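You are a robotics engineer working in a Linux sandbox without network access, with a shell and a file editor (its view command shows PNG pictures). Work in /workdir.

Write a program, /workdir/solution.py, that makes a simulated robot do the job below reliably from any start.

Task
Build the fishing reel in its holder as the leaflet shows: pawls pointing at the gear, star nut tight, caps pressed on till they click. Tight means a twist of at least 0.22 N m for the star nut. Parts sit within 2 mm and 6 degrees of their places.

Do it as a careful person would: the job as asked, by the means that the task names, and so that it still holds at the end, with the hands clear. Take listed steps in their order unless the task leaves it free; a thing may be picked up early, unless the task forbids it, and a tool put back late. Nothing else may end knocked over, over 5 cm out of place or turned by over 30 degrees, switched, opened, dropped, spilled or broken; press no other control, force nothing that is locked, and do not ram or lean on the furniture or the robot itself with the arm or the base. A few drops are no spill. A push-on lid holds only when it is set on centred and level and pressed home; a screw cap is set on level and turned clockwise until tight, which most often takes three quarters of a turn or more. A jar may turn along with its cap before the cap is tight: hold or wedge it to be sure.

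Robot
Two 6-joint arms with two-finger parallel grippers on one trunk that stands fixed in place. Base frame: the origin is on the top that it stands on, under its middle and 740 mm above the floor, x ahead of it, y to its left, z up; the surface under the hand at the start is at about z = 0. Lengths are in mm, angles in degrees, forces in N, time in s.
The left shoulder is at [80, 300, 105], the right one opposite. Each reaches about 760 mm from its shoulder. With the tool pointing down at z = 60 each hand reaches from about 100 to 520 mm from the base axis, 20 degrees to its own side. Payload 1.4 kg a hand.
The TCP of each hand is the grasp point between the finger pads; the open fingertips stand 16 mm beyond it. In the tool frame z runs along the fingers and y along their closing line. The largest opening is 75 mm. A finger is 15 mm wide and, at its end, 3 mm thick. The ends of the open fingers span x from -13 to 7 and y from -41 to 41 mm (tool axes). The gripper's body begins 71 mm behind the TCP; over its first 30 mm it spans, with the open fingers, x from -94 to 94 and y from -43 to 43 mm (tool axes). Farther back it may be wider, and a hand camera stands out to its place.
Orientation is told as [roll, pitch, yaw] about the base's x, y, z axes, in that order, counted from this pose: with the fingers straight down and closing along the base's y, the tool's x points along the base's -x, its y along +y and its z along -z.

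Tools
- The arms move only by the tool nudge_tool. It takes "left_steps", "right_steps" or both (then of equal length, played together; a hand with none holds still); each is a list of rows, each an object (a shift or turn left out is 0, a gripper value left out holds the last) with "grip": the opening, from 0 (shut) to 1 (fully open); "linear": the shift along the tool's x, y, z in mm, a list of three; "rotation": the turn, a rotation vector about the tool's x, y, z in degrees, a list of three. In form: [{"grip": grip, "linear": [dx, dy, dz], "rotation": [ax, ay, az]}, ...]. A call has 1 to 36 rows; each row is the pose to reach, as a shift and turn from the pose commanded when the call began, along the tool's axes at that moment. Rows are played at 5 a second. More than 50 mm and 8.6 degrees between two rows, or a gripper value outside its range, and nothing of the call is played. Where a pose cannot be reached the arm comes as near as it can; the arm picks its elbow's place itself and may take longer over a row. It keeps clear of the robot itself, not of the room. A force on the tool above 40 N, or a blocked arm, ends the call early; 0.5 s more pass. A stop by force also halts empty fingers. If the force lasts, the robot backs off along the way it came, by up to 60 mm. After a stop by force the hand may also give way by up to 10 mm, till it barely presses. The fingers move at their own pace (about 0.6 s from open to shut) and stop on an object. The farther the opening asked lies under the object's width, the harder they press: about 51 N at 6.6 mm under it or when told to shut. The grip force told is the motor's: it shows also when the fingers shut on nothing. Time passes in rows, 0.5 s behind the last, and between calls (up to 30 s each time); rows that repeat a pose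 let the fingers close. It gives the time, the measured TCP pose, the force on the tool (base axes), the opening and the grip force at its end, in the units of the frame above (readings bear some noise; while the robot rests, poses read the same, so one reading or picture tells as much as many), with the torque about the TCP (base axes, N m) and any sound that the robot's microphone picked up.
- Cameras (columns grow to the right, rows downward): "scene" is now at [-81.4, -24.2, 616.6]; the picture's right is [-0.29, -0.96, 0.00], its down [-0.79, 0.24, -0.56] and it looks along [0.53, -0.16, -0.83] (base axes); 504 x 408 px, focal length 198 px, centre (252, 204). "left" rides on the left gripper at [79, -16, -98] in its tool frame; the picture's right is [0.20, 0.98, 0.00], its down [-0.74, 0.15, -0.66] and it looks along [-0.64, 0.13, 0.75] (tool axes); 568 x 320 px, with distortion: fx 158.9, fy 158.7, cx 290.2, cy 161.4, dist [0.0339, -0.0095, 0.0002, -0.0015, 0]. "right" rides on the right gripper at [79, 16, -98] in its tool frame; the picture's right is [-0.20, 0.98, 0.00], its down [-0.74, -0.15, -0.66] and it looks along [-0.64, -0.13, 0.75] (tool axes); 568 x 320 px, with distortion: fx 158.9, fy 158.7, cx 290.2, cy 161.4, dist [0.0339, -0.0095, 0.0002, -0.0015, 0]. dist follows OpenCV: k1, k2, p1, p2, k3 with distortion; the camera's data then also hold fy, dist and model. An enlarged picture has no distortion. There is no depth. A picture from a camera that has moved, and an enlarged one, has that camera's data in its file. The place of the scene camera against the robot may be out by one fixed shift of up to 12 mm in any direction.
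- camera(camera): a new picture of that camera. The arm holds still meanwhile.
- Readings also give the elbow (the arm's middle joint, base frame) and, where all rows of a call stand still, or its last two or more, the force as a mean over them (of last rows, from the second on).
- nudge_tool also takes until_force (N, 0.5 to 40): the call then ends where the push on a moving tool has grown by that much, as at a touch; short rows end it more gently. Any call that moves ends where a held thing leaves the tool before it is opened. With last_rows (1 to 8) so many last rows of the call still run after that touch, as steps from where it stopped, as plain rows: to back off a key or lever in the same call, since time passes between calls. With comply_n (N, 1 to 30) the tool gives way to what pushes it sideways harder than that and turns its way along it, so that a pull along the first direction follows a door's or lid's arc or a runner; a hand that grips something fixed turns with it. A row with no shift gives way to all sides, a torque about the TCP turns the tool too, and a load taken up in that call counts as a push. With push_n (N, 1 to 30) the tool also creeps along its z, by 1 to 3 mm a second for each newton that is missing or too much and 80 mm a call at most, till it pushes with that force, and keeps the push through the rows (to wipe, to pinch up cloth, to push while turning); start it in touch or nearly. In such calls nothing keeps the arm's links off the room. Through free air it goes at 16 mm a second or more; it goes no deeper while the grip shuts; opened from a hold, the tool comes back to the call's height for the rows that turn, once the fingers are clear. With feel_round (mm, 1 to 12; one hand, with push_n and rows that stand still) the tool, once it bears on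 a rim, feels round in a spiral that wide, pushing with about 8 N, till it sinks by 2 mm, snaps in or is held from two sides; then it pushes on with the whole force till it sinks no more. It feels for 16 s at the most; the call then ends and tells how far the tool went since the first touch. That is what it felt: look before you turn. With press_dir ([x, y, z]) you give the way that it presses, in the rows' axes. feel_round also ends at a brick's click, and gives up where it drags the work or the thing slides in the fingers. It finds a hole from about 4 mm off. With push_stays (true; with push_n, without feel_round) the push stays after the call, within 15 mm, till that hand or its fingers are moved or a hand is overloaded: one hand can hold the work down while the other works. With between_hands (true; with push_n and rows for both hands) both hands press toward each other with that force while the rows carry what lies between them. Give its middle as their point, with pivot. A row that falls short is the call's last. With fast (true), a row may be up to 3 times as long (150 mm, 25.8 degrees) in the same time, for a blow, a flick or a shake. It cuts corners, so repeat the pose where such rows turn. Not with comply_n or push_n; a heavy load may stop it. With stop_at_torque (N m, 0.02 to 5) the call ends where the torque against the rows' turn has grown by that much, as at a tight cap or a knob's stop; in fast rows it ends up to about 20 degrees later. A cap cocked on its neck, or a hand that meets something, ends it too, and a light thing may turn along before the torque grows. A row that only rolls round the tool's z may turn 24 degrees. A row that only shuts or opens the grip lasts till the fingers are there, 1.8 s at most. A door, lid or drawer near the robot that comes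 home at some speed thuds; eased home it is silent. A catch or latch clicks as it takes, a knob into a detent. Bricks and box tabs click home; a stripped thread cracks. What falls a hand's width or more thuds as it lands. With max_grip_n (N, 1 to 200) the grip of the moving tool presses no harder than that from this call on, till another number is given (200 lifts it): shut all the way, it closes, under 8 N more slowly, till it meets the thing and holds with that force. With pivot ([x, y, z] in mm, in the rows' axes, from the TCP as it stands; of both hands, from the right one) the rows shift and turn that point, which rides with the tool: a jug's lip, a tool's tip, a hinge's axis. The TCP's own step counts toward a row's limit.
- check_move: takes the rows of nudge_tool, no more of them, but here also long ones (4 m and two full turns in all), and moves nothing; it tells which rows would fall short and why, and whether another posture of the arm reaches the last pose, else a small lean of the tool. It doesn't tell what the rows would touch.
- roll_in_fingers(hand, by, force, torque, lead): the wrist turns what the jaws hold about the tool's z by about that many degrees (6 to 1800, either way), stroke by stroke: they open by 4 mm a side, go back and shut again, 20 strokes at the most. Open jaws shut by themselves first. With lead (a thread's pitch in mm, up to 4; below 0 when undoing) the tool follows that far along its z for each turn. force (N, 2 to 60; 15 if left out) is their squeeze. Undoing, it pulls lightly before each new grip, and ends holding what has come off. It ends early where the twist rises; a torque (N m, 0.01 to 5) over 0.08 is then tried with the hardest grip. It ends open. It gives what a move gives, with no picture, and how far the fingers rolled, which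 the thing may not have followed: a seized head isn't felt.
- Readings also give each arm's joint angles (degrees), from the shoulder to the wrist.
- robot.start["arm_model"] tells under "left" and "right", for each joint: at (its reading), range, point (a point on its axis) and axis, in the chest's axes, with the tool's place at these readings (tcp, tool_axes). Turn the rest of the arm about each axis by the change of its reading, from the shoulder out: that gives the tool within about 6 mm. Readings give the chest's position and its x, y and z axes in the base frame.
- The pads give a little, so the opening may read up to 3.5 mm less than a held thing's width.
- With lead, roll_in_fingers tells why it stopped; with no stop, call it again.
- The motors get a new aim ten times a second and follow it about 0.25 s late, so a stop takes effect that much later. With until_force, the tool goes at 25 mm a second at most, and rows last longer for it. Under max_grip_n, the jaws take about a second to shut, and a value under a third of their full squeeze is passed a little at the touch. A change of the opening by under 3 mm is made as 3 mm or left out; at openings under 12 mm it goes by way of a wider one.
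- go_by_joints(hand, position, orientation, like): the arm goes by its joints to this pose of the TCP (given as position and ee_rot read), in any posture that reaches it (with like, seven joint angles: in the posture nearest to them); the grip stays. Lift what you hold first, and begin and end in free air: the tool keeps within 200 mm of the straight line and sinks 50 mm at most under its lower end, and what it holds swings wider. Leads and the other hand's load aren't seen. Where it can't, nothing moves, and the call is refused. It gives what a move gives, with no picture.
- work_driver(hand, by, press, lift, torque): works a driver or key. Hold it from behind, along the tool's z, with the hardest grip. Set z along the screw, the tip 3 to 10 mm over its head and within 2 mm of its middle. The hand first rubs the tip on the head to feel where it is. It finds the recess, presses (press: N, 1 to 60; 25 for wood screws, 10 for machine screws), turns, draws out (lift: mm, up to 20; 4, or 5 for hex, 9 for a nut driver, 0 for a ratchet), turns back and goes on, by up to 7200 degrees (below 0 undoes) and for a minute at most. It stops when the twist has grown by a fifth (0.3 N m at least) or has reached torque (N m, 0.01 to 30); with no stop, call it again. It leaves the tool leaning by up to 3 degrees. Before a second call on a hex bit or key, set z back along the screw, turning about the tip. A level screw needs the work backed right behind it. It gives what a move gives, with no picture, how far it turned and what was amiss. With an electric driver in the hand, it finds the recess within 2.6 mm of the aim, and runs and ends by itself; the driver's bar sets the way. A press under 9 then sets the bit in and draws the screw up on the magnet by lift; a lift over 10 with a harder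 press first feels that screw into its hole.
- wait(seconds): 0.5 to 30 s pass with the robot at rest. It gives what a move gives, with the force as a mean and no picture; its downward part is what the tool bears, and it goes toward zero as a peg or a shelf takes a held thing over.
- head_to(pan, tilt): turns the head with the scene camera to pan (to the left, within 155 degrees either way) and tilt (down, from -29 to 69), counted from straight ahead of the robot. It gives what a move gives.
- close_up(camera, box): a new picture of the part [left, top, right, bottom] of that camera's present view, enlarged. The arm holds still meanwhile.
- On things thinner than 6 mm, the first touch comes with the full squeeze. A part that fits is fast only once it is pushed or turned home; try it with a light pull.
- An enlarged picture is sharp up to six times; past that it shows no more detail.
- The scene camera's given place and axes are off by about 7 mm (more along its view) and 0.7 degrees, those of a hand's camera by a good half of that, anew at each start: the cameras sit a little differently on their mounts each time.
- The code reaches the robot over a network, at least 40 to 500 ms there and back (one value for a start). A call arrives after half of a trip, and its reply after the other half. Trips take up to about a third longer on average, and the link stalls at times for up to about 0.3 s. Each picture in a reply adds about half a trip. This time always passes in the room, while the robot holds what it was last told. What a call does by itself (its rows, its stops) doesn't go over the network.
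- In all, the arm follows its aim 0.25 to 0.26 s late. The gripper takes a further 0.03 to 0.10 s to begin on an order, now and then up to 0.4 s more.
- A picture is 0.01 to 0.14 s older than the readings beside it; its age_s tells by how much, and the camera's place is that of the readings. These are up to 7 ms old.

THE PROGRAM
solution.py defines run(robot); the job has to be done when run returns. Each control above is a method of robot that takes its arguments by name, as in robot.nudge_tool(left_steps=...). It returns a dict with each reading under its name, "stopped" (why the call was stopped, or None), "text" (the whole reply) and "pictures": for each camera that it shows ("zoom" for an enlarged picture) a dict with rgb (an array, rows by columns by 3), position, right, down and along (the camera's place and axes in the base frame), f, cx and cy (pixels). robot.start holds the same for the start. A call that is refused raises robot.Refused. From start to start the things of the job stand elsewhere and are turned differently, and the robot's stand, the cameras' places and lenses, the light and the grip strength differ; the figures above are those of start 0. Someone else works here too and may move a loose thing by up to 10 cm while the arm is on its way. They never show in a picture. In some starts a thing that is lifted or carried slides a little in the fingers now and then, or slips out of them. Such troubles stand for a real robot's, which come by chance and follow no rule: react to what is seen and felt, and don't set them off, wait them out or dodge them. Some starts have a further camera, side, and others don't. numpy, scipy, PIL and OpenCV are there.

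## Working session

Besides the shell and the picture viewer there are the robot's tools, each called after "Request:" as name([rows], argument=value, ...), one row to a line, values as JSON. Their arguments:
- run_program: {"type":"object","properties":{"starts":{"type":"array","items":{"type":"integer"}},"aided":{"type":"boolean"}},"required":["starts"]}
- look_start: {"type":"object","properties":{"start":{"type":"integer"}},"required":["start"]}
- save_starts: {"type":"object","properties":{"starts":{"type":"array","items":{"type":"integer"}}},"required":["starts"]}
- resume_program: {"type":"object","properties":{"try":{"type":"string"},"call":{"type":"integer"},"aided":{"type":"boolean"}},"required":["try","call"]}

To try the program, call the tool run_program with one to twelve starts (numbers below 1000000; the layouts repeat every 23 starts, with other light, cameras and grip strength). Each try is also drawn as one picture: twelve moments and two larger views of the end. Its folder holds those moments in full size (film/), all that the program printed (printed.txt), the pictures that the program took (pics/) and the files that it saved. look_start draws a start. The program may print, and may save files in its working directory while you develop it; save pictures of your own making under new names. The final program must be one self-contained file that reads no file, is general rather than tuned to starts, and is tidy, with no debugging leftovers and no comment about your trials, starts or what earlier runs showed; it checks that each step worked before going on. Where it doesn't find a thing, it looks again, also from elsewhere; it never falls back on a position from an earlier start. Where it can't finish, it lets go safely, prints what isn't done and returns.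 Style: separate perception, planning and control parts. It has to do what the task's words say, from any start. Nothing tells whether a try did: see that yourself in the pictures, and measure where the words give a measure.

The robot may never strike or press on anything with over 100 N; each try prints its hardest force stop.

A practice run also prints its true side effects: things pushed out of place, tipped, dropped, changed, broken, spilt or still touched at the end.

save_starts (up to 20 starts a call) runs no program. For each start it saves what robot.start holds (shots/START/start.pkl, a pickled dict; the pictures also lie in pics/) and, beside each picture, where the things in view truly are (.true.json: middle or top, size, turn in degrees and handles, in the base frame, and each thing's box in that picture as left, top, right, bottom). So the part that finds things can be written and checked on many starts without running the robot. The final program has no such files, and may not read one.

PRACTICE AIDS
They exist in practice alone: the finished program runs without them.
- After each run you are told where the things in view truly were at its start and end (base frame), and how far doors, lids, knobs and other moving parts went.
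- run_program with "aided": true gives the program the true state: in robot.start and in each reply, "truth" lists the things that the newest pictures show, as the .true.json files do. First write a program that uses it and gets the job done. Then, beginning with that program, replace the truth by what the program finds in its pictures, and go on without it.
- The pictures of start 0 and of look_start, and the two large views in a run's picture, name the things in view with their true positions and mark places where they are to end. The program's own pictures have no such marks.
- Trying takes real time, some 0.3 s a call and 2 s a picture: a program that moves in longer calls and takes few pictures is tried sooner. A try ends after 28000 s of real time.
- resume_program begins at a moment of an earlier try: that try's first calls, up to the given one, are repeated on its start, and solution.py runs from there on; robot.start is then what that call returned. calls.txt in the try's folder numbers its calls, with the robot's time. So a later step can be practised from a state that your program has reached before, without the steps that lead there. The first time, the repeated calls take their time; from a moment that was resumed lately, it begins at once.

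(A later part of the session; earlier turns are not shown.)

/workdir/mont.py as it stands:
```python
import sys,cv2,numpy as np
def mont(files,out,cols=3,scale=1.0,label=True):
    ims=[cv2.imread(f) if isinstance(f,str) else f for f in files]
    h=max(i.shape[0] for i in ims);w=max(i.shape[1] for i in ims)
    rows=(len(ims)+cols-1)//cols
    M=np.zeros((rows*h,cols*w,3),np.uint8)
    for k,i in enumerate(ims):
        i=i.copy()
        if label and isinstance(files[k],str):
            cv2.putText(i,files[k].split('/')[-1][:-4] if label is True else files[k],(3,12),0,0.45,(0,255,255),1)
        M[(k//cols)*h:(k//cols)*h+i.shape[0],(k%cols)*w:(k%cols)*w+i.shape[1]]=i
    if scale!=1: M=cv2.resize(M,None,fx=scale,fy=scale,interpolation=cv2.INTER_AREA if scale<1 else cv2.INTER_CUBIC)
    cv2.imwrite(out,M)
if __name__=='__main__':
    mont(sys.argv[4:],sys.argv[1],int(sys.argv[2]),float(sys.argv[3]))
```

```bash
cd /workdir && cat src/40_finding.py src/42_scene.py
```

```text
# ======================================================================================================
# Perception: finding the things on the table
# ======================================================================================================

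TABLE, BLUE, RED, WARM, DARK, PLAIN, UNSEEN = range(7)
TABLE_GREEN = np.array([102.0, 128.0, 96.0], np.float32)
PAINTS = {name: np.array([0, *weights, 0], np.float32) for name, weights in {
    "blue": (1, 0, 0, 0.3, 0.3), "red": (0, 1, 0.2, 0.3, 0.3), "brass": (0, 0.3, 1, 0.7, 0.7),
    "steel": (0.2, 0, 0.7, 0.9, 1), "sealed": (1, 0, 0.7, 0.9, 1), "black": (0.2, 0, 0.2, 1, 0.8),
    "ivory": (0, 0, 1, 0.3, 0.9), "wood": (0, 0.4, 1, 0.3, 0.3), "paper": (0.2, 0.5, 0.5, 0, 1)}.items()}
ON_TABLE = Doubt(spread((30, 30, 2), (0.3, 0.3, 20)))


def sort_colours(view):
    """Tells for each pixel whether it shows the green table, and if not, roughly which colour it has."""
    smooth = cv2.GaussianBlur(view.rgb.astype(np.float32), (0, 0), 1.0) + 6
    coarse = smooth[::4, ::4]
    ground = view.on_plane(np.dstack(np.meshgrid(*(np.arange(0, n, 4) for n in view.size))), 0)
    green = (coarse[..., 1] > np.maximum(1.06 * coarse[..., 0], 1.03 * coarse[..., 2])) & (coarse[..., 1] > 35)
    green &= view.filled[::4, ::4] & (np.hypot(ground[..., 0] - 250, ground[..., 1]) < 700)
    if green.sum() > 50:
        smooth *= TABLE_GREEN / np.median(coarse[green], 0)
    red, green, blue = cv2.split(smooth)
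    usual = np.log(TABLE_GREEN[[0, 2]] / TABLE_GREEN[1])
    hue = np.log(np.dstack([red, blue]) / green[..., None]) / (usual @ usual)
    along, across = hue @ usual, hue @ np.array([usual[1], -usual[0]])
    washed_out = green > 1.5 * cv2.blur(green, (41, 41))
    table = (along > np.where(washed_out, 0.9, 0.38)) & (along < 2.5) & (np.abs(across) < 0.3 + 0.15 * along)
    tests = [~view.filled, table, (blue > 1.25 * red) & (blue > 1.05 * green),
             (red > 1.25 * green) & (red - green > 2.5 * (green - blue)) & (red > 45),
             smooth.max(2) < 58, (red > 1.3 * blue) & (red > 0.9 * green)]
    return np.select(tests, [UNSEEN, TABLE, BLUE, RED, DARK, WARM], PLAIN).astype(np.uint8)


def painted_share(view, kind, pose):
    """How well the colours fit that a view shows where a thing would be."""
    part = view.around(pose(kind.shape.corners), 50, 2.0)
    colours = sort_colours(part)[silhouette(part, kind.shape, pose) > 0]
    colours = colours[(colours != TABLE) & (colours != UNSEEN)]
    return float(PAINTS[kind.paint][colours].mean()) if len(colours) else 0.0


def silhouette(view, shape, pose, margin=0.0, gap=0.0, mask=None):
    """The pixels that a shape covers, with a margin in pixels and a gap in mm around it."""
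    mask = np.zeros(view.filled.shape, np.uint8) if mask is None else mask
    for piece in shape.pieces:
        points = pose(piece)
        points = points[(points - view.pose.p) @ view.pose.axis > 10]
        if len(points) > 2:
            hull = cv2.convexHull(np.round(np.clip(view.project(points), -20000, 20000)).astype(np.int32))
            cv2.fillConvexPoly(mask, hull, 1)
            border = margin + gap * view.f / max(norm(points.mean(0) - view.pose.p), 80.0)
            if border:
                cv2.polylines(mask, [hull], True, 1, 2 * math.ceil(border))
    return mask


def set_on_feet(view):
    """Corrects the place of a scene camera by the robot's own feet in its picture."""
    coarse, fine = (view.around(FEET.corners, 70, finest) for finest in (0.6, 1.5))
    doubt = Doubt(spread(12, 0.8), about=view.pose.p)
    tries = slide_search(coarse, FEET, [Pose()], 70, slack=1.5)
    fits = [refine([coarse], FEET, pose, Pose(), doubt, widths=(4, 2, 1.2)) for pose in tries]
    if fits:
        fit = refine([fine], FEET, max(fits, key=lambda fit: fit.score).pose, Pose(), doubt, widths=(2, 1.2))
        if fit.score > 0.4 and fit.count > 40:
            return view.seen_from(fit.pose.inverse() @ view.pose)
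    return view


def locate(view, shape, poses, reach, doubt, others=(), expected=None, finest=3.0):
    """The best fit of a shape near some poses: first on a coarse copy of the view, then on a fine one."""
    corners = np.concatenate([pose(shape.corners) for pose in poses[::1 + len(poses) // 6]])
    scale = min(1.6, 50 / shape.radius) * (2 if reach < 8 else 1)
    coarse, fine = (view.around(corners, reach + 4, k) for k in (scale, min(finest, 45 * finest / shape.radius)))
    tries = slide_search(coarse, shape, poses, reach, others, 1 + 2 * (len(poses) > 1 or expected is not None),
                         1.0 if shape.radius < 30 else 2.0)
    fits = [refine([coarse], shape, pose, expected or pose, doubt, others, (2.5, 1.5, 1.0), 3.0) for pose in tries]
    if not fits:
        return Fit(poses[0], 0.0, 0.0)
    best = max(fits, key=lambda fit: fit.score * math.sqrt(fit.count))
    return refine([fine], shape, best.pose, expected or best.pose, doubt, others, (2.0, 1.4, 1.0), 3.0)


def place_upright(view, kind, point, reach, others=(), yaws=None):
    yaws = kind.yaws(min(20.0, 800 / kind.shape.radius)) if yaws is None else yaws
    return locate(view, kind.shape, [Pose(point, rot_z(yaw)) for yaw in yaws], reach, ON_TABLE, others)


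class Sighting:
    """Something seen in one view: for each kind that it might be, a pose and how well that suits (0 to 1)."""

    def __init__(self, guesses):
        self.guesses = guesses
        self.kind = max(guesses, key=lambda kind: guesses[kind][0])
        self.merit, self.pose = guesses[self.kind]


class Finder:
    """Explains a view thing by thing, the large ones first."""

    def __init__(self, view):
        self.view, self.colours = view, sort_colours(view)
        self.explained = np.zeros(view.filled.shape, np.uint8)
        self.known = []
        for shape, pose in view.blockers:
            self.colours[silhouette(view, shape, pose, 0.012 * view.f) > 0] = UNSEEN

    def explain(self, shape, pose, gap=2.0):
        silhouette(self.view, shape, pose, 1.5, gap, self.explained)
        self.known.append((shape, pose))

    def from_above(self, grid):
        """The colours that points show."""
        pixels = self.view.project(grid)
        return np.where(self.view.contains(pixels) & ((grid - self.view.pose.p) @ self.view.pose.axis > 1),
                        self.view.sample(self.colours, pixels), UNSEEN)

    def paint_share(self, kind, pose):
        colours = self.colours[(silhouette(self.view, kind.shape, pose) > 0) & (self.explained == 0)]
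        colours = colours[(colours != TABLE) & (colours != UNSEEN)]
        return float(PAINTS[kind.paint][colours].mean()) if len(colours) else 0.0

    def judge(self, kind, fit):
        """How well a fit suits, by its edges, its colours and how much of it is seen."""
        top = fit.pose.raised(min(kind.shape.height, 16.0))(0.6 * kind.shape.radius * round_directions(12))
        seen = np.mean(self.from_above(top) != UNSEEN)
        return Sighting({kind: (fit.score * self.paint_share(kind, fit.pose) * min(1.0, 0.3 + seen), fit.pose)})

    def leaflet(self):
        """Looks for a leaning white board with table in front of it."""
        def rows(across):
            return np.array([(x, -97 + share * (97 + LEAFLET_TOP), 265 * share) for x in across for share in shares(4)[:, 0]])
        face, beside = rows(np.linspace(-195, 195, 7)), rows((-230, 230))
        front = np.array([(x, -112, 0) for x in np.linspace(-195, 195, 7)])
        places = np.array(list(itertools.product(range(100, 1000, 20), range(-700, 700, 20), [0])), float)
        best = (0.0, places[0], 0)
        for yaw in range(-170, 0, 5):
            near = places[np.mean(self.from_above(places[:, None] + front @ rot_z(-yaw)) == TABLE, 1) > 0.25]
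            near = near[PAINTS["paper"][self.from_above(near[:, None] + face[::4] @ rot_z(-yaw))].mean(1) > 0.2]
            on, off = (PAINTS["paper"][self.from_above(near[:, None] + points @ rot_z(-yaw))].mean(1)
                       for points in (face, beside))
            merit = on - 0.3 * off + 0.3 * np.mean(self.from_above(near[:, None] + front @ rot_z(-yaw)) == TABLE, 1)
            if len(near) and merit.max() > best[0]:
                best = (float(merit.max()), near[merit.argmax()], yaw)
        fit = place_upright(self.view, LEAFLET, best[1], 35, yaws=best[2] + np.arange(-6, 7, 2))
        return Sighting({LEAFLET: (fit.score * min(best[0], 1.0), fit.pose)})

    def large(self, kind, middle, reach):
        """Looks for a large thing by its colour and then by its outline."""
        radius = LARGE_KINDS[kind]
        steps = np.arange(-reach - 2 * radius, reach + 2 * radius, 4.0)
        grid = np.dstack(np.meshgrid(middle[0] + steps, middle[1] + steps, [min(kind.shape.height, 16.0)]))
        colours = self.from_above(grid)
        paint = np.where(self.view.sample(self.explained, self.view.project(grid)), 0, PAINTS[kind.paint][colours])
        inner, outer = (cv2.GaussianBlur(paint, (0, 0), k * radius / 4) for k in (0.45, 1.1))
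        merit = (inner - 0.6 * outer) * (cv2.GaussianBlur((colours == TABLE).astype(np.float32), (0, 0), radius / 4) > 0.15)
        tops = np.argwhere((merit == ndimage.maximum_filter(merit, int(radius / 4))) & (merit > 0.18))
        tops = sorted(tops, key=lambda top: -merit[top[0], top[1]])[:4]
        fits = [place_upright(self.view, kind, flat(grid[row, column]), 0.6 * radius, self.known) for row, column in tops]
        return max((self.judge(kind, fit) for fit in fits), key=lambda found: found.merit, default=None)

    def blobs(self):
        """Unexplained patches of a small part's size that have table around them: middle and pixels of each."""
        foreign = (self.colours != TABLE) & (self.colours != UNSEEN) & (self.explained == 0)
        foreign = cv2.morphologyEx(foreign.astype(np.uint8), cv2.MORPH_CLOSE, np.ones((3, 3), np.uint8))
        _, labels, boxes, middles = cv2.connectedComponentsWithStats(foreign)
        found = []
        for label in 1 + np.flatnonzero(boxes[1:, 4] > 12):
            left, top, width, height, area = boxes[label]
            point = self.view.on_plane(middles[label], 8)
            scale = self.view.scale(point)
            if not 30 < area / scale ** 2 < 4500 or max(width, height) > 130 * scale or norm(point) > 1100:
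                continue
            circle = middles[label] + (0.6 * max(width, height) + 3 * scale) * round_directions(24)[:, :2]
            around = self.view.sample(self.colours, circle)
            if np.mean(around == TABLE) > 0.3 and np.mean(around == UNSEEN) < 0.2:
                pixels = np.argwhere(labels[top:top + height, left:left + width] == label)[:, ::-1] + [left, top]
                found.append((middles[label], pixels))
        return sorted(found, key=lambda blob: -len(blob[1]))

    def identify(self, pixels, kinds):
        """Tries each kind on a patch."""
        guesses = {}
        for kind in kinds:
            paint = float(PAINTS[kind.paint][self.view.sample(self.colours, pixels)].mean())
            point = self.view.on_plane(pixels.mean(0), 0.75 * kind.shape.height)
            scale = self.view.scale(point)
            span = np.ptp(pixels, axis=0).max() / scale
            if paint < 0.35 or span < 0.7 * kind.shape.radius:
                continue
            others = [(shape, pose) for shape, pose in self.known if norm(pose.p - point) < shape.radius + 2 * shape.height]
            fit = place_upright(self.view, kind, flat(point), 6 + 0.3 * span, others)
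            part = self.view.around(fit.pose(kind.shape.corners), 2)
            inside = pixels + part.centre - self.view.centre
            covered = part.contains(inside) & (part.sample(silhouette(part, kind.shape, fit.pose, 1.5), inside) > 0)
            if covered.any() and fit.count > 8:
                paint = float(PAINTS[kind.paint][self.view.sample(self.colours, pixels[covered])].mean())
                guesses[kind] = (fit.score * paint * covered.mean() ** 0.5, fit.pose)
        return Sighting(guesses) if guesses else None

    def small(self, kinds, wanted=lambda point: True):
        """All small things at places that are wanted."""
        found, tried = [], set()
        for _ in range(2):
            for middle, pixels in self.blobs():
                pixels = pixels[self.view.sample(self.explained, pixels) == 0]
                mark = (len(pixels), *np.round(middle))
                if mark not in tried and len(pixels) > 12 and wanted(self.view.on_plane(middle, 8)):
                    tried.add(mark)
                    sighting = self.identify(pixels, kinds)
                    if sighting and sighting.merit > 0.3:
                        found.append(sighting)
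                        self.explain(sighting.kind.shape, sighting.pose)
        return found

# ======================================================================================================
# Perception: what is known of the table
# ======================================================================================================

LOOSE, HELD, FITTED, STANDING = "loose", "held", "fitted", "standing"
CELL = 10.0
CELLS = np.dstack(np.meshgrid(np.arange(-400, 1150, CELL), np.arange(-1150, 1150, CELL), [0.0]))
CLUTTER_HEIGHT = 115.0


class Thing:
    """A thing with its pose, how far off that may be, and how well each kind suited it when it was last seen."""

    def __init__(self, kind, pose, merits=None, unsure=5.0):
        self.kind, self.pose, self.merits, self.unsure = kind, pose, merits or {kind: 1.0}, unsure
        self.state = STANDING if kind in (LEAFLET, HOLDER, REST) else LOOSE

    @property
    def merit(self):
        return self.merits[self.kind]

    @property
    def placed(self):
        return self.kind.shape, self.pose

    @property
    def middle(self):
        return self.pose.p + self.pose.axis * min(self.kind.shape.height / 2, 20.0)


class Scene:
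    """The things on the table, the cells where bare table was seen, and those that show something unknown."""

    def __init__(self):
        self.things = []
        self.bare = np.zeros(CELLS.shape[:2], bool)
        self.foreign = np.zeros(CELLS.shape[:2], bool)
        self.searched = np.zeros(CELLS.shape[:2], bool)
        self.on_table = np.zeros(CELLS.shape[:2], bool)
        self.clutter = np.zeros((0, 3))

    def all_of(self, kind, state=None):
        found = [thing for thing in self.things if thing.kind is kind and state in (None, thing.state)]
        return sorted(found, key=lambda thing: -thing.merit)

    def one(self, kind, state=None):
        return next(iter(self.all_of(kind, state)), None)

    def loose(self, kind):
        return self.all_of(kind, LOOSE)

    def near(self, point, reach, but=()):
        return [thing for thing in self.things if thing.state != HELD and thing not in but
                and norm(flat(thing.pose.p - point)) < reach + thing.kind.shape.radius]

    def take_in(self, sighting, unsure, trusted):
        """Notes a sighting. A trusted one replaces what was thought to be there; else the better one stays."""
        kind, place = sighting.kind, sighting.pose.p
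        thing = Thing(kind, Pose(flat(place), rot_z(sighting.pose.yaw)),
                      {other: merit for other, (merit, _) in sighting.guesses.items()}, unsure)
        rivals = [other for other in self.things if other.state in (LOOSE, STANDING) and (
            other.kind is kind and kind in (LEAFLET, *LARGE_KINDS) or other.kind not in (LEAFLET, HOLDER)
            and norm(flat(other.pose.p - place)) < 0.7 * (other.kind.shape.radius + kind.shape.radius) + unsure
            and (other.kind in LARGE_KINDS) == (kind in LARGE_KINDS))]
        found = [thing]
        if kind is REST_WITH_WASHER:
            found = [Thing(part, thing.pose.raised(z), {part: thing.merit}, unsure) for part, z in ((REST, 0), (WASHER, REST_TOP))]
        if trusted or all(other.merit < thing.merit for other in rivals):
            self.things = [other for other in self.things if other not in rivals] + found
        return found[-1]

    def drop_absent(self, finder, but=()):
        """Forgets loose things whose place a view shows as bare table."""
        for thing in [thing for thing in self.things if thing.state == LOOSE and thing not in but]:
            ring = thing.pose.raised(min(thing.kind.shape.height, 16.0))(0.7 * thing.kind.shape.radius * round_directions(12))
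            points = np.concatenate([ring, thing.pose(thing.kind.shape.corners[::7])])
            if np.mean(finder.from_above(points) == TABLE) > 0.95:
                self.things.remove(thing)

    def survey(self, view):
        """Takes in a view of the scene camera."""
        finder = Finder(set_on_feet(view))
        finder.explain(FEET, Pose(), 4)
        self.drop_absent(finder)
        for kind in (LEAFLET, *LARGE_KINDS):
            known = self.one(kind)
            if not known or known.state == LOOSE or known.state == STANDING and known.merit < 0.6:
                sighting = finder.leaflet() if kind is LEAFLET else finder.large(kind, (300, 0), 750)
                if sighting and sighting.merit > 0.25:
                    self.take_in(sighting, 4.0, False)
            if self.one(kind):
                finder.explain(*self.one(kind).placed, 6)
        for thing in self.things:
            if thing.state == FITTED or thing.kind is REST and not self.loose(WASHER):
                finder.explain(*thing.placed, 6)
        for sighting in finder.small(SMALL_KINDS, within_reach):
            self.take_in(sighting, 4.0, False)
        colours = finder.from_above(CELLS)
        self.bare |= colours == TABLE
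        self.searched |= ndimage.binary_erosion(colours == TABLE, np.ones((3, 3)))
        self.foreign |= (colours != UNSEEN) & (finder.view.sample(finder.explained, finder.view.project(CELLS)) == 0)
        self.map_clutter()

    def least_searched(self):
        """The place with the most table around it where a part may have been missed, or None."""
        open_cells = self.on_table & ~self.searched & within_reach(CELLS)
        for shape, pose in [(FEET, Pose())] + [thing.placed for thing in self.things if thing.state != HELD]:
            open_cells &= (shape.distances(pose.inverse()(CELLS.reshape(-1, 3))) > 25).reshape(open_cells.shape)
        weights = np.where(self.unknown, 0.05, 1.0) * open_cells
        density = cv2.GaussianBlur(weights, (0, 0), 60 / CELL) * open_cells
        return CELLS.reshape(-1, 3)[density.argmax()] if density.max() > 0.002 else None

    def map_clutter(self):
        """Unknown things on the table count as boxes that stand on the cells where it was never seen."""
        labels, _ = ndimage.label(ndimage.binary_opening(self.bare, iterations=2))
        table = np.zeros(self.bare.shape, np.uint8)
        main = labels == 1 + np.argmax(np.bincount(labels.ravel(), minlength=2)[1:])
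        if main.any():
            cv2.fillConvexPoly(table, cv2.convexHull(np.argwhere(main)[:, ::-1].astype(np.int32)), 1)
        self.on_table = ndimage.binary_erosion(table, iterations=2)
        unknown = self.foreign & ~self.bare & self.on_table
        for shape, pose in [(FEET, Pose())] + [thing.placed for thing in self.things if thing.state != HELD]:
            unknown &= (shape.distances(pose.inverse()(CELLS.reshape(-1, 3))) > 25).reshape(unknown.shape)
        self.unknown = unknown = ndimage.binary_opening(unknown, np.ones((4, 4)))
        self.things = [thing for thing in self.things if thing.merit > 0.5 or thing.state != LOOSE or thing.kind in LARGE_KINDS
                       or ndimage.binary_erosion(~unknown & self.on_table, iterations=1)[cell_of(thing.pose.p)]]
        rim = CELLS[ndimage.binary_dilation(unknown) & ~ndimage.binary_erosion(unknown)]
        self.clutter = np.concatenate([CELLS[unknown] + CLUTTER_HEIGHT * UP]
                                      + [rim + z * UP for z in np.linspace(5, CLUTTER_HEIGHT, 8)])


def cell_of(points):
    index = np.round((np.asarray(points)[..., :2] - CELLS[0, 0, :2]) / CELL).astype(int)
    index = np.clip(index, 0, np.array(CELLS.shape[1::-1]) - 1)
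    return index[..., 1], index[..., 0]


def within_reach(point):
    x, y = point[..., 0], point[..., 1]
    return (np.hypot(x - 60, np.abs(y) - 300) < 880) & (x > 0.6 * np.abs(y) - 400)
```

```bash
cd /workdir && cat src/45_hand_eye.py; cat res.py tr.sh show.py ed.py mk.sh; ls exp runs | head -80
```

```text
# ======================================================================================================
# Perception: where a hand truly is, and what its camera sees
# ======================================================================================================

JOINT_ERRORS = np.array([0.35, 0.35, 0.4, 2.8, 1.8, 1.6])
ERROR_DRIFT = np.array([0.04, 0.06, 0.06, 0.3, 0.2, 0.2, 0.8, 0.8, 1.0])


class Posture:
    """An arm's joint readings, and a running estimate of how far the true joints and the true tool are off them.

    The tool's position is read rightly where the arm starts; its orientation isn't.
    """

    def __init__(self, side, start):
        self.linkage = Linkage(side)
        self.read = self.gap = None
        self.note(start)
        effect = np.vstack([np.eye(6), -self.linkage.twist(self.read, self.linkage.tool(self.read).p)[:3]]) * JOINT_ERRORS
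        self.first_covariance = effect @ effect.T + np.diag((1.5 * ERROR_DRIFT) ** 2)
        self.errors, self.covariance = np.zeros(9), self.first_covariance

    def note(self, reply):
        side = self.linkage.side
        roll, pitch, yaw = reply[side + "_ee_rot"]
        read = self.linkage.solve(Pose(reply[side + "_position"], rot_z(yaw) @ rot_y(pitch) @ rot_x(roll) @ TOOL_DOWN))[0]
        if self.read is not None:
            change = np.abs(read - self.read).max()
            self.covariance = self.covariance + np.diag(ERROR_DRIFT ** 2) * min(change / 60 + 0.02 * (change > 0.1), 1.0)
        self.read, self.gap = read, float(reply[side + "_finger_gap"])

    @property
    def tool(self):
        return self.tool_at(self.read)

    def tool_at(self, read):
        return self.linkage.tool(read + self.errors[:6]).shifted(self.errors[6:])

    def nearest_joints(self, tool):
        """The readings that bring the tool nearest to a pose, and how much room they have to the arm's limits."""
        joints, short = self.linkage.solve(tool.shifted(-self.errors[6:]))
        joints = joints - self.errors[:6]
        room = min((joints - LOWEST_JOINTS).min(), (HIGHEST_JOINTS - joints).min(), joints[2] - FOREARM_BEND, -2 * short)
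        return np.clip(joints, LOWEST_JOINTS + 1, HIGHEST_JOINTS - 1), room

    def effect_at(self, point):
        return np.hstack([self.linkage.twist(self.read + self.errors[:6], point), np.eye(6)[:, :3]])

    def unsure_at(self, point):
        effect = self.effect_at(point)[:2]
        return math.sqrt(np.linalg.eigvalsh(effect @ self.covariance @ effect.T)[-1])

    def doubt_anew(self):
        self.covariance = self.covariance + self.first_covariance + np.diag((3 * ERROR_DRIFT) ** 2)

    def felt(self, point, height):
        """Takes in that a point of the hand touches something at a known height."""
        effect = self.effect_at(point)[2]
        gain = self.covariance @ effect / (effect @ self.covariance @ effect + 0.3 ** 2)
        self.errors = self.errors + gain * (height - point[2])
        self.covariance = self.covariance - np.outer(gain, effect @ self.covariance)

    def blockers(self):
        """The arm, for views of other cameras."""
        return [(Shape(self.linkage.links(self.read + self.errors[:6])), Pose()), (hand_shape(round(self.gap)), self.tool),
                (camera_shape(self.linkage.sign), self.tool)]


class HandEye:
    """A hand's camera. Its views are told in the tool's frame."""

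    def __init__(self, robot, posture):
        self.posture = posture
        self.camera = Camera(robot, posture.linkage.side)
        self.mount = posture.tool.inverse() @ self.camera.told

    def view(self, points, zoom):
        """A view of some points of the base frame, or None if they are out of sight."""
        pictures = self.camera.take(self.posture.tool @ self.mount, points, zoom)
        if not pictures:
            return None
        return View.stitched(pictures, self.mount, [(hand_shape(round(self.posture.gap, 1)), Pose())])

    def calibrate(self):
        """Finds the camera's true place on the hand from the fingertips in its picture; tells if it could."""
        hand = hand_shape(round(self.posture.gap, 1))
        view = self.view(self.posture.tool([(x, y, z) for x, z in ((0, 25), (0, -25)) for y in (-55, 55)]), 3.0)
        view.blockers = []
        doubt = Doubt(spread(8, 0.4), about=self.mount.p)
        poses = [Pose(depth * self.mount.axis) for depth in range(-20, 21, 4)]
        coarse = view.shrunk(0.5)
        fits = [refine([coarse], hand, pose, Pose(), doubt)
                for pose in slide_search(coarse, hand, poses, 15, keep=5, in_plane=False)]
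        if not fits:
            return False
        fit = refine([view], hand, max(fits, key=lambda fit: fit.score).pose, Pose(), doubt, widths=(2, 1.2, 1), spacing=3)
        if fit.score > 0.4:
            self.mount = fit.pose.inverse() @ self.mount
        return fit.score > 0.4

    def follow(self, view, thing, others=(), least=0.3, play=None, yaw_play=3.0, finest=8.0):
        """Finds a known thing in a view, and returns its pose in the tool's frame or None.

        This corrects both the thing's place and the idea of where the hand is.
        """
        shape, posture = thing.kind.shape, self.posture
        world = view.moved(posture.tool)
        about = thing.pose.inverse()(thing.middle)
        effect = posture.effect_at(thing.middle)
        play = max(thing.unsure, 1.0) if play is None else play
        own = spread((play, play, 0.01), (0.01, 0.01, yaw_play))
        ray = np.concatenate([unit(thing.middle - world.pose.p), np.zeros(3)])
        coarseness = norm(thing.middle - world.pose.p) / shape.radius
        total = effect @ posture.covariance @ effect.T + own + spread(0.1, 0.1 + 0.1 * coarseness)
        reach = np.clip(2 + 3 * math.sqrt(np.linalg.eigvalsh(total[:3, :3])[-1]), 4, 45)
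        total += np.outer(ray, ray) * (0.3 * coarseness) ** 2
        turns = np.arange(-2 * yaw_play, 2 * yaw_play + 1, 6.0) if thing.kind.period and yaw_play > 5 else [0.0]
        fit = locate(world, shape, [thing.pose.turned(rot_z(turn)) for turn in turns], reach, Doubt(total, about),
                     others, thing.pose, finest)
        off = np.concatenate([fit.pose(about) - thing.middle, rotation_vector(fit.pose.R @ thing.pose.R.T)])
        pull = np.linalg.solve(total, off)
        if fit.score < least or fit.count < 15 or off @ pull > 40:
            return None
        if reach > 10 and thing.kind not in LARGE_KINDS and painted_share(world, thing.kind, fit.pose) < 0.5:
            return None
        seen_at = posture.tool.inverse() @ fit.pose
        gain = posture.covariance @ effect.T @ np.linalg.inv(total)
        posture.errors = posture.errors - gain @ off
        posture.covariance = posture.covariance - gain @ (total - np.linalg.inv(fit.information)) @ gain.T
        moved = own @ pull
        thing.pose = thing.pose.turned(rot_z(moved[5]), thing.middle).shifted(flat(moved))
        thing.unsure = min(thing.unsure, max(2.0, posture.unsure_at(thing.middle)))
        return seen_at

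    def look_round(self, scene, point, reach, zoom=2.5):
        """Brings the scene up to date around a point: finds the known things again, and notes new ones."""
        view = self.view([point + share * reach * way for way in round_directions(12) for share in (0.1, 0.6, 1)], zoom)
        if view is None:
            return []
        self.clear_cells(scene, view, point, reach)
        world = view.moved(self.posture.tool)
        seen = [thing for thing in scene.near(point, reach) if thing.kind is not LEAFLET and thing.state != FITTED
                and len(world.outline(*thing.placed)[0]) > 6]
        poses = {}
        for thing in sorted(seen, key=lambda thing: (thing.kind not in LARGE_KINDS, -thing.merit)):
            others = [other.placed for other in scene.near(thing.pose.p, 120, [thing]) if other.unsure < 3]
            if thing.kind in LARGE_KINDS or thing.merit > 0.45:
                poses[thing] = self.follow(view, thing, others, 0.35 if thing.kind in LARGE_KINDS else 0.5, finest=4.0)
        confirmed = [thing for thing in poses if poses[thing]]
        finder = Finder(view.moved(self.posture.tool))
        finder.explain(FEET, Pose(), 8)
        for thing in scene.near(point, reach + 200):
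            if thing.kind is REST and any(washer not in confirmed for washer in scene.loose(WASHER)):
                continue
            if thing in confirmed:
                finder.explain(thing.kind.shape, self.posture.tool @ poses[thing], 2)
            elif thing.state != LOOSE or thing.kind in LARGE_KINDS and thing not in seen:
                finder.explain(*thing.placed, 8)
        scene.drop_absent(finder, confirmed)
        for kind in (PLATE, SPOOL):
            if scene.one(kind) in [None] + [thing for thing in seen if thing not in confirmed]:
                sighting = finder.large(kind, point, reach)
                if sighting and sighting.merit > 0.3:
                    confirmed.append(self.take_in(scene, sighting))
                    finder.explain(kind.shape, sighting.pose)
        for sighting in finder.small(SMALL_KINDS, lambda place: norm(flat(place - point)) < reach + 20):
            confirmed.append(self.take_in(scene, sighting))
        scene.map_clutter()
        return confirmed

    def take_in(self, scene, sighting):
        return scene.take_in(sighting, math.hypot(2.0, self.posture.unsure_at(sighting.pose.p)), True)

    def clear_cells(self, scene, view, point, reach):
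        colours = Finder(view.moved(self.posture.tool)).from_above(CELLS)
        near = np.hypot(*(CELLS - point)[..., :2].transpose(2, 0, 1)) < reach + 50
        scene.bare |= ndimage.binary_erosion(colours == TABLE, iterations=2) & near

    def held(self, view, kind, expected, shift, turn, others):
        """Fits a thing between the fingers. Its doubt is told along the hand's way, the closing line and its own axis."""
        way = unit(np.cross([0, 1, 0], expected.axis))
        axes = np.array([way, np.cross(expected.axis, way), expected.axis]).T
        doubt = Doubt(spread(shift, turn, axes), about=expected.inverse()([0, 0, 10]))
        return locate(view, kind.shape, [expected], 2 + 2 * max(shift), doubt, others, expected, 8.0)
import sys,glob,pickle,base64,zlib,os
run,k=sys.argv[1],int(sys.argv[2]);d=glob.glob(f'runs/{run}*')[0];b=open(f'{d}/state{k}.pkl','rb').read()
open('dev/resume.py','w').write(f"import base64,zlib\n_RESUME=({k},pickle.loads(zlib.decompress(base64.b64decode({base64.b64encode(zlib.compress(b))!r}))))\n")
os.system('./mk.sh dev/trace.py dev/resume.py '+' '.join(sys.argv[3:]));print('try',d.split('/')[-1],'call',pickle.loads(b)['n'])
#!/bin/bash
# tr.sh RUN [from-pattern] [lines]
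f=$(ls -d /workdir/runs/$1*/ | head -1)trace.txt
if [ -n "$2" ]; then sed -n "/$2/,\$p" $f; else cat $f; fi | sed -E 's/\[ +/[/g; s/ +/ /g; s/\. / /g; s/\.\]/]/g; s/\.0,/,/g; s/\.0\)/)/g' | cut -c1-${W:-200} | head -${3:-200}
from lab import *
a=sys.argv;show(a[1],[int(x) for x in a[4:]],int(a[2]),w=int(a[3]))
def sub(f,a,b,n=1):
    f=f if '/' in f else __import__('glob').glob(f'/workdir/src/{f}*')[0]
    s=open(f).read();assert a in s,(f,a);open(f,'w').write(s.replace(a,b) if n==0 else s.replace(a,b,n))
def between(f,a,b,new):
    "replace from a up to (not including) b"
    f=f if '/' in f else __import__('glob').glob(f'/workdir/src/{f}*')[0]
    s=open(f).read();i=s.index(a);j=s.index(b,i+1) if b else len(s);open(f,'w').write(s[:i]+new+s[j:])
#!/bin/bash
# mk.sh [exp files...] : build solution.py from src + extras
cd /workdir; cat src/*.py "$@" > solution.py; python3 -c "compile(open('solution.py').read(),'s','exec')"; wc -l solution.py
exp:
e1.py
e10.py
e11.py
e12.py
e2.py
e3.py
e4.py
e5.py
e6.py
e7.py
e8.py
e9.py

runs:
003_start1
004_start0
005_start0
006_start0
007_start19
008_start22
008_start45
009_start0
009_start20
010_start0
011_start0
012_start0
012_start13
012_start15
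012_start2
012_start3
012_start4
012_start5
012_start9
013_start10
013_start14
013_start15
013_start18
013_start24
013_start28
013_start3
013_start34
013_start4
013_start7
014_start3
015_start3
016_start3
017_start24
017_start28
017_start3
018_start24
018_start3
019_start24
020_start24
020_start28
020_start3
021_start24
022_start24
```

```bash
cd /workdir; cat lab.py; ls v | head -50; ls runs/022_start24
```

```text
import glob,pickle,sys,time,json,os
for _f in sorted(glob.glob('/workdir/src/*.py')):
    if _f.split('/')[-1][:2]<os.environ.get('UPTO','99'): exec(compile(open(_f).read(),_f,'exec'))
from mont import mont
np.set_printoptions(precision=2,suppress=True,linewidth=160)
def draw(view,shape,pose,others=(),gain=1.0,up=1,im=None,col=(0,255,255),spacing=5):
    if im is None:
        im=(255*(view.rgb[:,:,::-1]/255.)**(1/gain)).astype('u1').copy()
        if up!=1: im=cv2.resize(im,None,fx=up,fy=up,interpolation=cv2.INTER_CUBIC)
    for u,v in view.outline(shape,pose,spacing,others)[1]:
        cv2.circle(im,(int(((u+.5)*up-.5)*16),int(((v+.5)*up-.5)*16)),8,col,-1,cv2.LINE_AA,4)
    return im
def tagged(run):
    L=pickle.load(open(run+'/log.pkl','rb'));out=[]
    for e in L:
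        if e[0]=='go': rd=e[-1];side=e[1]
        if e[0]=='tag': out.append(dict(name=e[1],P=e[2],rd=rd,side=side,pics=[],run=run))
        if e[0]=='pic' and e[2] is not None and out: out[-1]['pics'].append(e[-1]['pictures']['zoom'])
    return out
def toolpose(r,s):
    e=r[s+'_ee_rot'];return Pose(r[s+'_position'],rot_z(e[2])@rot_y(e[1])@rot_x(e[0])@TOOL_DOWN)
def undist(p,z=2):
    K=np.array([[p['f'],0,p['cx']-.5],[0,p['fy'],p['cy']-.5],[0,0,1]]);K2=np.array([[p['f']*z,0,283.5],[0,p['f']*z,119.5],[0,0,1]])
    m=cv2.initUndistortRectifyMap(K,np.array(p['dist'],float),None,K2,(568,320),cv2.CV_32FC1)
    return dict(p,rgb=cv2.remap(p['rgb'],*m,cv2.INTER_CUBIC),f=p['f']*z,cx=284,cy=120)
NAMES={'reel back plate':'plate','check pawl':'pawl','ratchet gear':'gear','ball bearing':'bearing','line spool':'spool','cork washer':'washer','pressure plate':'pplate','spacer sleeve':'sleeve','reel handle':'handle','line guard':'guard','star nut':'star','spindle cap':'scap','handle cap':'hcap'}
def truth(s):
    th={}
    for f in glob.glob(f'/workdir/shots/{s}/pics/*.true.json'):
        for t in json.load(open(f))['things']: th[(t['name'],tuple(t['centre']))]=t
    return list(th.values())
def unpack(e):
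    rgb=cv2.imdecode(e['png'],1)[:,:,::-1].copy()
    return View(rgb,e['f'],e['centre'],Pose(*e['pose']),(),cv2.imdecode(e['filled'],0)>0)
def loadlog(run): return pickle.load(open(run+'/log.pkl','rb'))
try: KINDS={'reel back plate':PLATE,'check pawl':PAWL,'ratchet gear':GEAR,'ball bearing':BEARING,'line spool':SPOOL,'cork washer':WASHER,'pressure plate':PRESSURE_PLATE,'spacer sleeve':SLEEVE,'reel handle':HANDLE,'line guard':GUARD,'star nut':NUT,'spindle cap':SPINDLE_CAP,'handle cap':HANDLE_CAP,'washer rest':REST}
except NameError: pass
def detect_all(v):
    F=Finder(v);res=[]
    for k,r in((HOLDER,85),(PLATE,60),(SPOOL,54)):
        g=F.large(k,(300,0),700,r)
        if g and g.merit>0.25: F.explain(k.shape,g.pose,4);res.append(g)
    return res+F.small()
def true_view(v,T,res=None,tol=60):
    from scipy.optimize import least_squares
    res=res or detect_all(v);A=[];B=[]
    for g in res:
        if g.merit<.45 or g.kind in(HOLDER,PLATE,PAWL): continue
        kk=REST if g.kind is REST_WITH_WASHER else g.kind
        c=[np.array(t['centre']) for t in T if KINDS.get(t['name']) is kk]
        if not c: continue
        c=min(c,key=lambda c:norm(flat(c-g.pose.p)));z=kk.shape.height*.75
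        if norm(flat(c-g.pose.p))<tol: A.append(v.project(g.pose.p+z*UP));B.append(flat(c)+z*UP)
    A=np.array(A);B=np.array(B)
    def mv(x):
        w=copy.copy(v);w.pose=v.pose.turned(rotation(x[3:])).shifted(x[:3]);return w
    r=least_squares(lambda x:np.r_[(mv(x).project(B)-A).ravel()/.7,x/[10,10,10,2,2,2]],np.zeros(6),loss='soft_l1')
    return mv(r.x),r.x,np.abs(r.fun[:-6]).mean()*.7,len(A)
def topview(v,x0,x1,y0,y1,z=0,k=2,grid=20):
    G=np.dstack(np.meshgrid(np.arange(x0,x1,1/k),np.arange(y1,y0,-1/k),[z]));im=cv2.remap(v.rgb[:,:,::-1],v.project(G).astype('f4'),None,cv2.INTER_CUBIC)
    im=(255*(im/255)**.6).astype('u1')
    for x in range(math.ceil(x0/grid)*grid,x1,grid):
        cv2.putText(im,str(x),(int((x-x0)*k)-8,10),0,.33,(0,255,255))
        for y in range(math.ceil(y0/grid)*grid,y1,grid): cv2.circle(im,(int((x-x0)*k),int((y1-y)*k)),1,(0,255,255),-1);cv2.putText(im,str(y),(0,int((y1-y)*k)+3),0,.33,(0,255,255))
    return im
def tv(s,tag,i):
    e=[e for e in loadlog(f'runs/013_start{s}') if e['tag']==tag][i];v=unpack(e);v.pose=Pose(*pickle.load(open('v/trueposes.pkl','rb'))[s,tag,i]);v.e=e;return v
def sideview(v,o,u0,u1,z0,z1,k=2,grid=20,e=None):
    o=np.array(o,float)
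    if e is None: e=unit(np.cross(flat(o-v.pose.p),UP))
    G=np.dstack(np.meshgrid(np.arange(u0,u1,1/k),np.arange(z1,z0,-1/k)));G=o+G[...,:1]*e+G[...,1:]*UP
    im=cv2.remap(v.rgb[:,:,::-1],v.project(G).astype('f4'),None,cv2.INTER_CUBIC);im=(255*(im/255)**.5).astype('u1')
    for x in range(math.ceil(u0/grid)*grid,u1,grid):
        cv2.putText(im,str(x),(int((x-u0)*k)-8,10),0,.33,(0,255,255))
        for y in range(math.ceil(z0/grid)*grid,z1,grid): cv2.circle(im,(int((x-u0)*k),int((z1-y)*k)),1,(0,255,255),-1);cv2.putText(im,str(y),(0,int((z1-y)*k)+3),0,.33,(0,255,255))
    print('across',e,'elev',math.degrees(math.atan2(v.pose.p[2]-o[2],norm(flat(v.pose.p-o)))))
    return im
def allkinds(): return {k.name:k for k in globals().values() if isinstance(k,Kind)}
def dbg(run,n):
    e=pickle.load(open(glob.glob(f'/workdir/runs/{run}*/dbg/{n:04d}.pkl')[0],'rb'));v=unpack(e)
    if 'gap' in e: v.blockers=[(hand_shape(round(e['gap'],1)),Pose())]
    return e,v
def show(run,ns,cols=3,out='/workdir/v/a.png',w=568,gain=1.3):
    ims=[];K=allkinds()
    for n in ns:
        e,v=dbg(run,n);k=min(w/v.size[0],w*.8/v.size[1])
        if k<1: v=v.shrunk(k)
        up=k if k>1 else 1
        im=draw(v,FEET,Pose((0,0,-1e5)),gain=gain,up=up)
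        for nm,p,R in e['items']: draw(v,K[nm].shape,Pose(p,R),im=im,up=up,spacing=7/up)
        cv2.putText(im,f"{n} {e['tag']} "+','.join(i[0][:8] for i in e['items']),(3,12),0,.45,(0,255,255));ims.append(im)
    mont(ims,out,cols)
a.png
b.png
c.png
det10_1.png
det10_2.png
det10_3.png
det10_4.png
det14_10.png
det14_7.png
det14_8.png
det14_9.png
det15_11.png
det15_12.png
det18_13.png
det18_14.png
det18_15.png
det18_16.png
det24_1.png
det24_2.png
det24_3.png
det24_4.png
det28_10.png
det28_11.png
det28_12.png
det28_9.png
det34_5.png
det34_6.png
det3_5.png
det3_6.png
det4_7.png
det4_8.png
det7_13.png
det7_14.png
det7_15.png
det7_16.png
err.pkl
fd.pkl
fits.pkl
fits2.pkl
fits3.pkl
fits4.pkl
map10.png
map14.png
map15.png
map18.png
map24.png
map28.png
map3.png
map34.png
map4.png
calls.txt
dbg
film
film.png
pics
printed.txt
solution.py
state10.pkl
state4.pkl
state5.pkl
state6.pkl
state7.pkl
state8.pkl
state9.pkl
trace.txt
```

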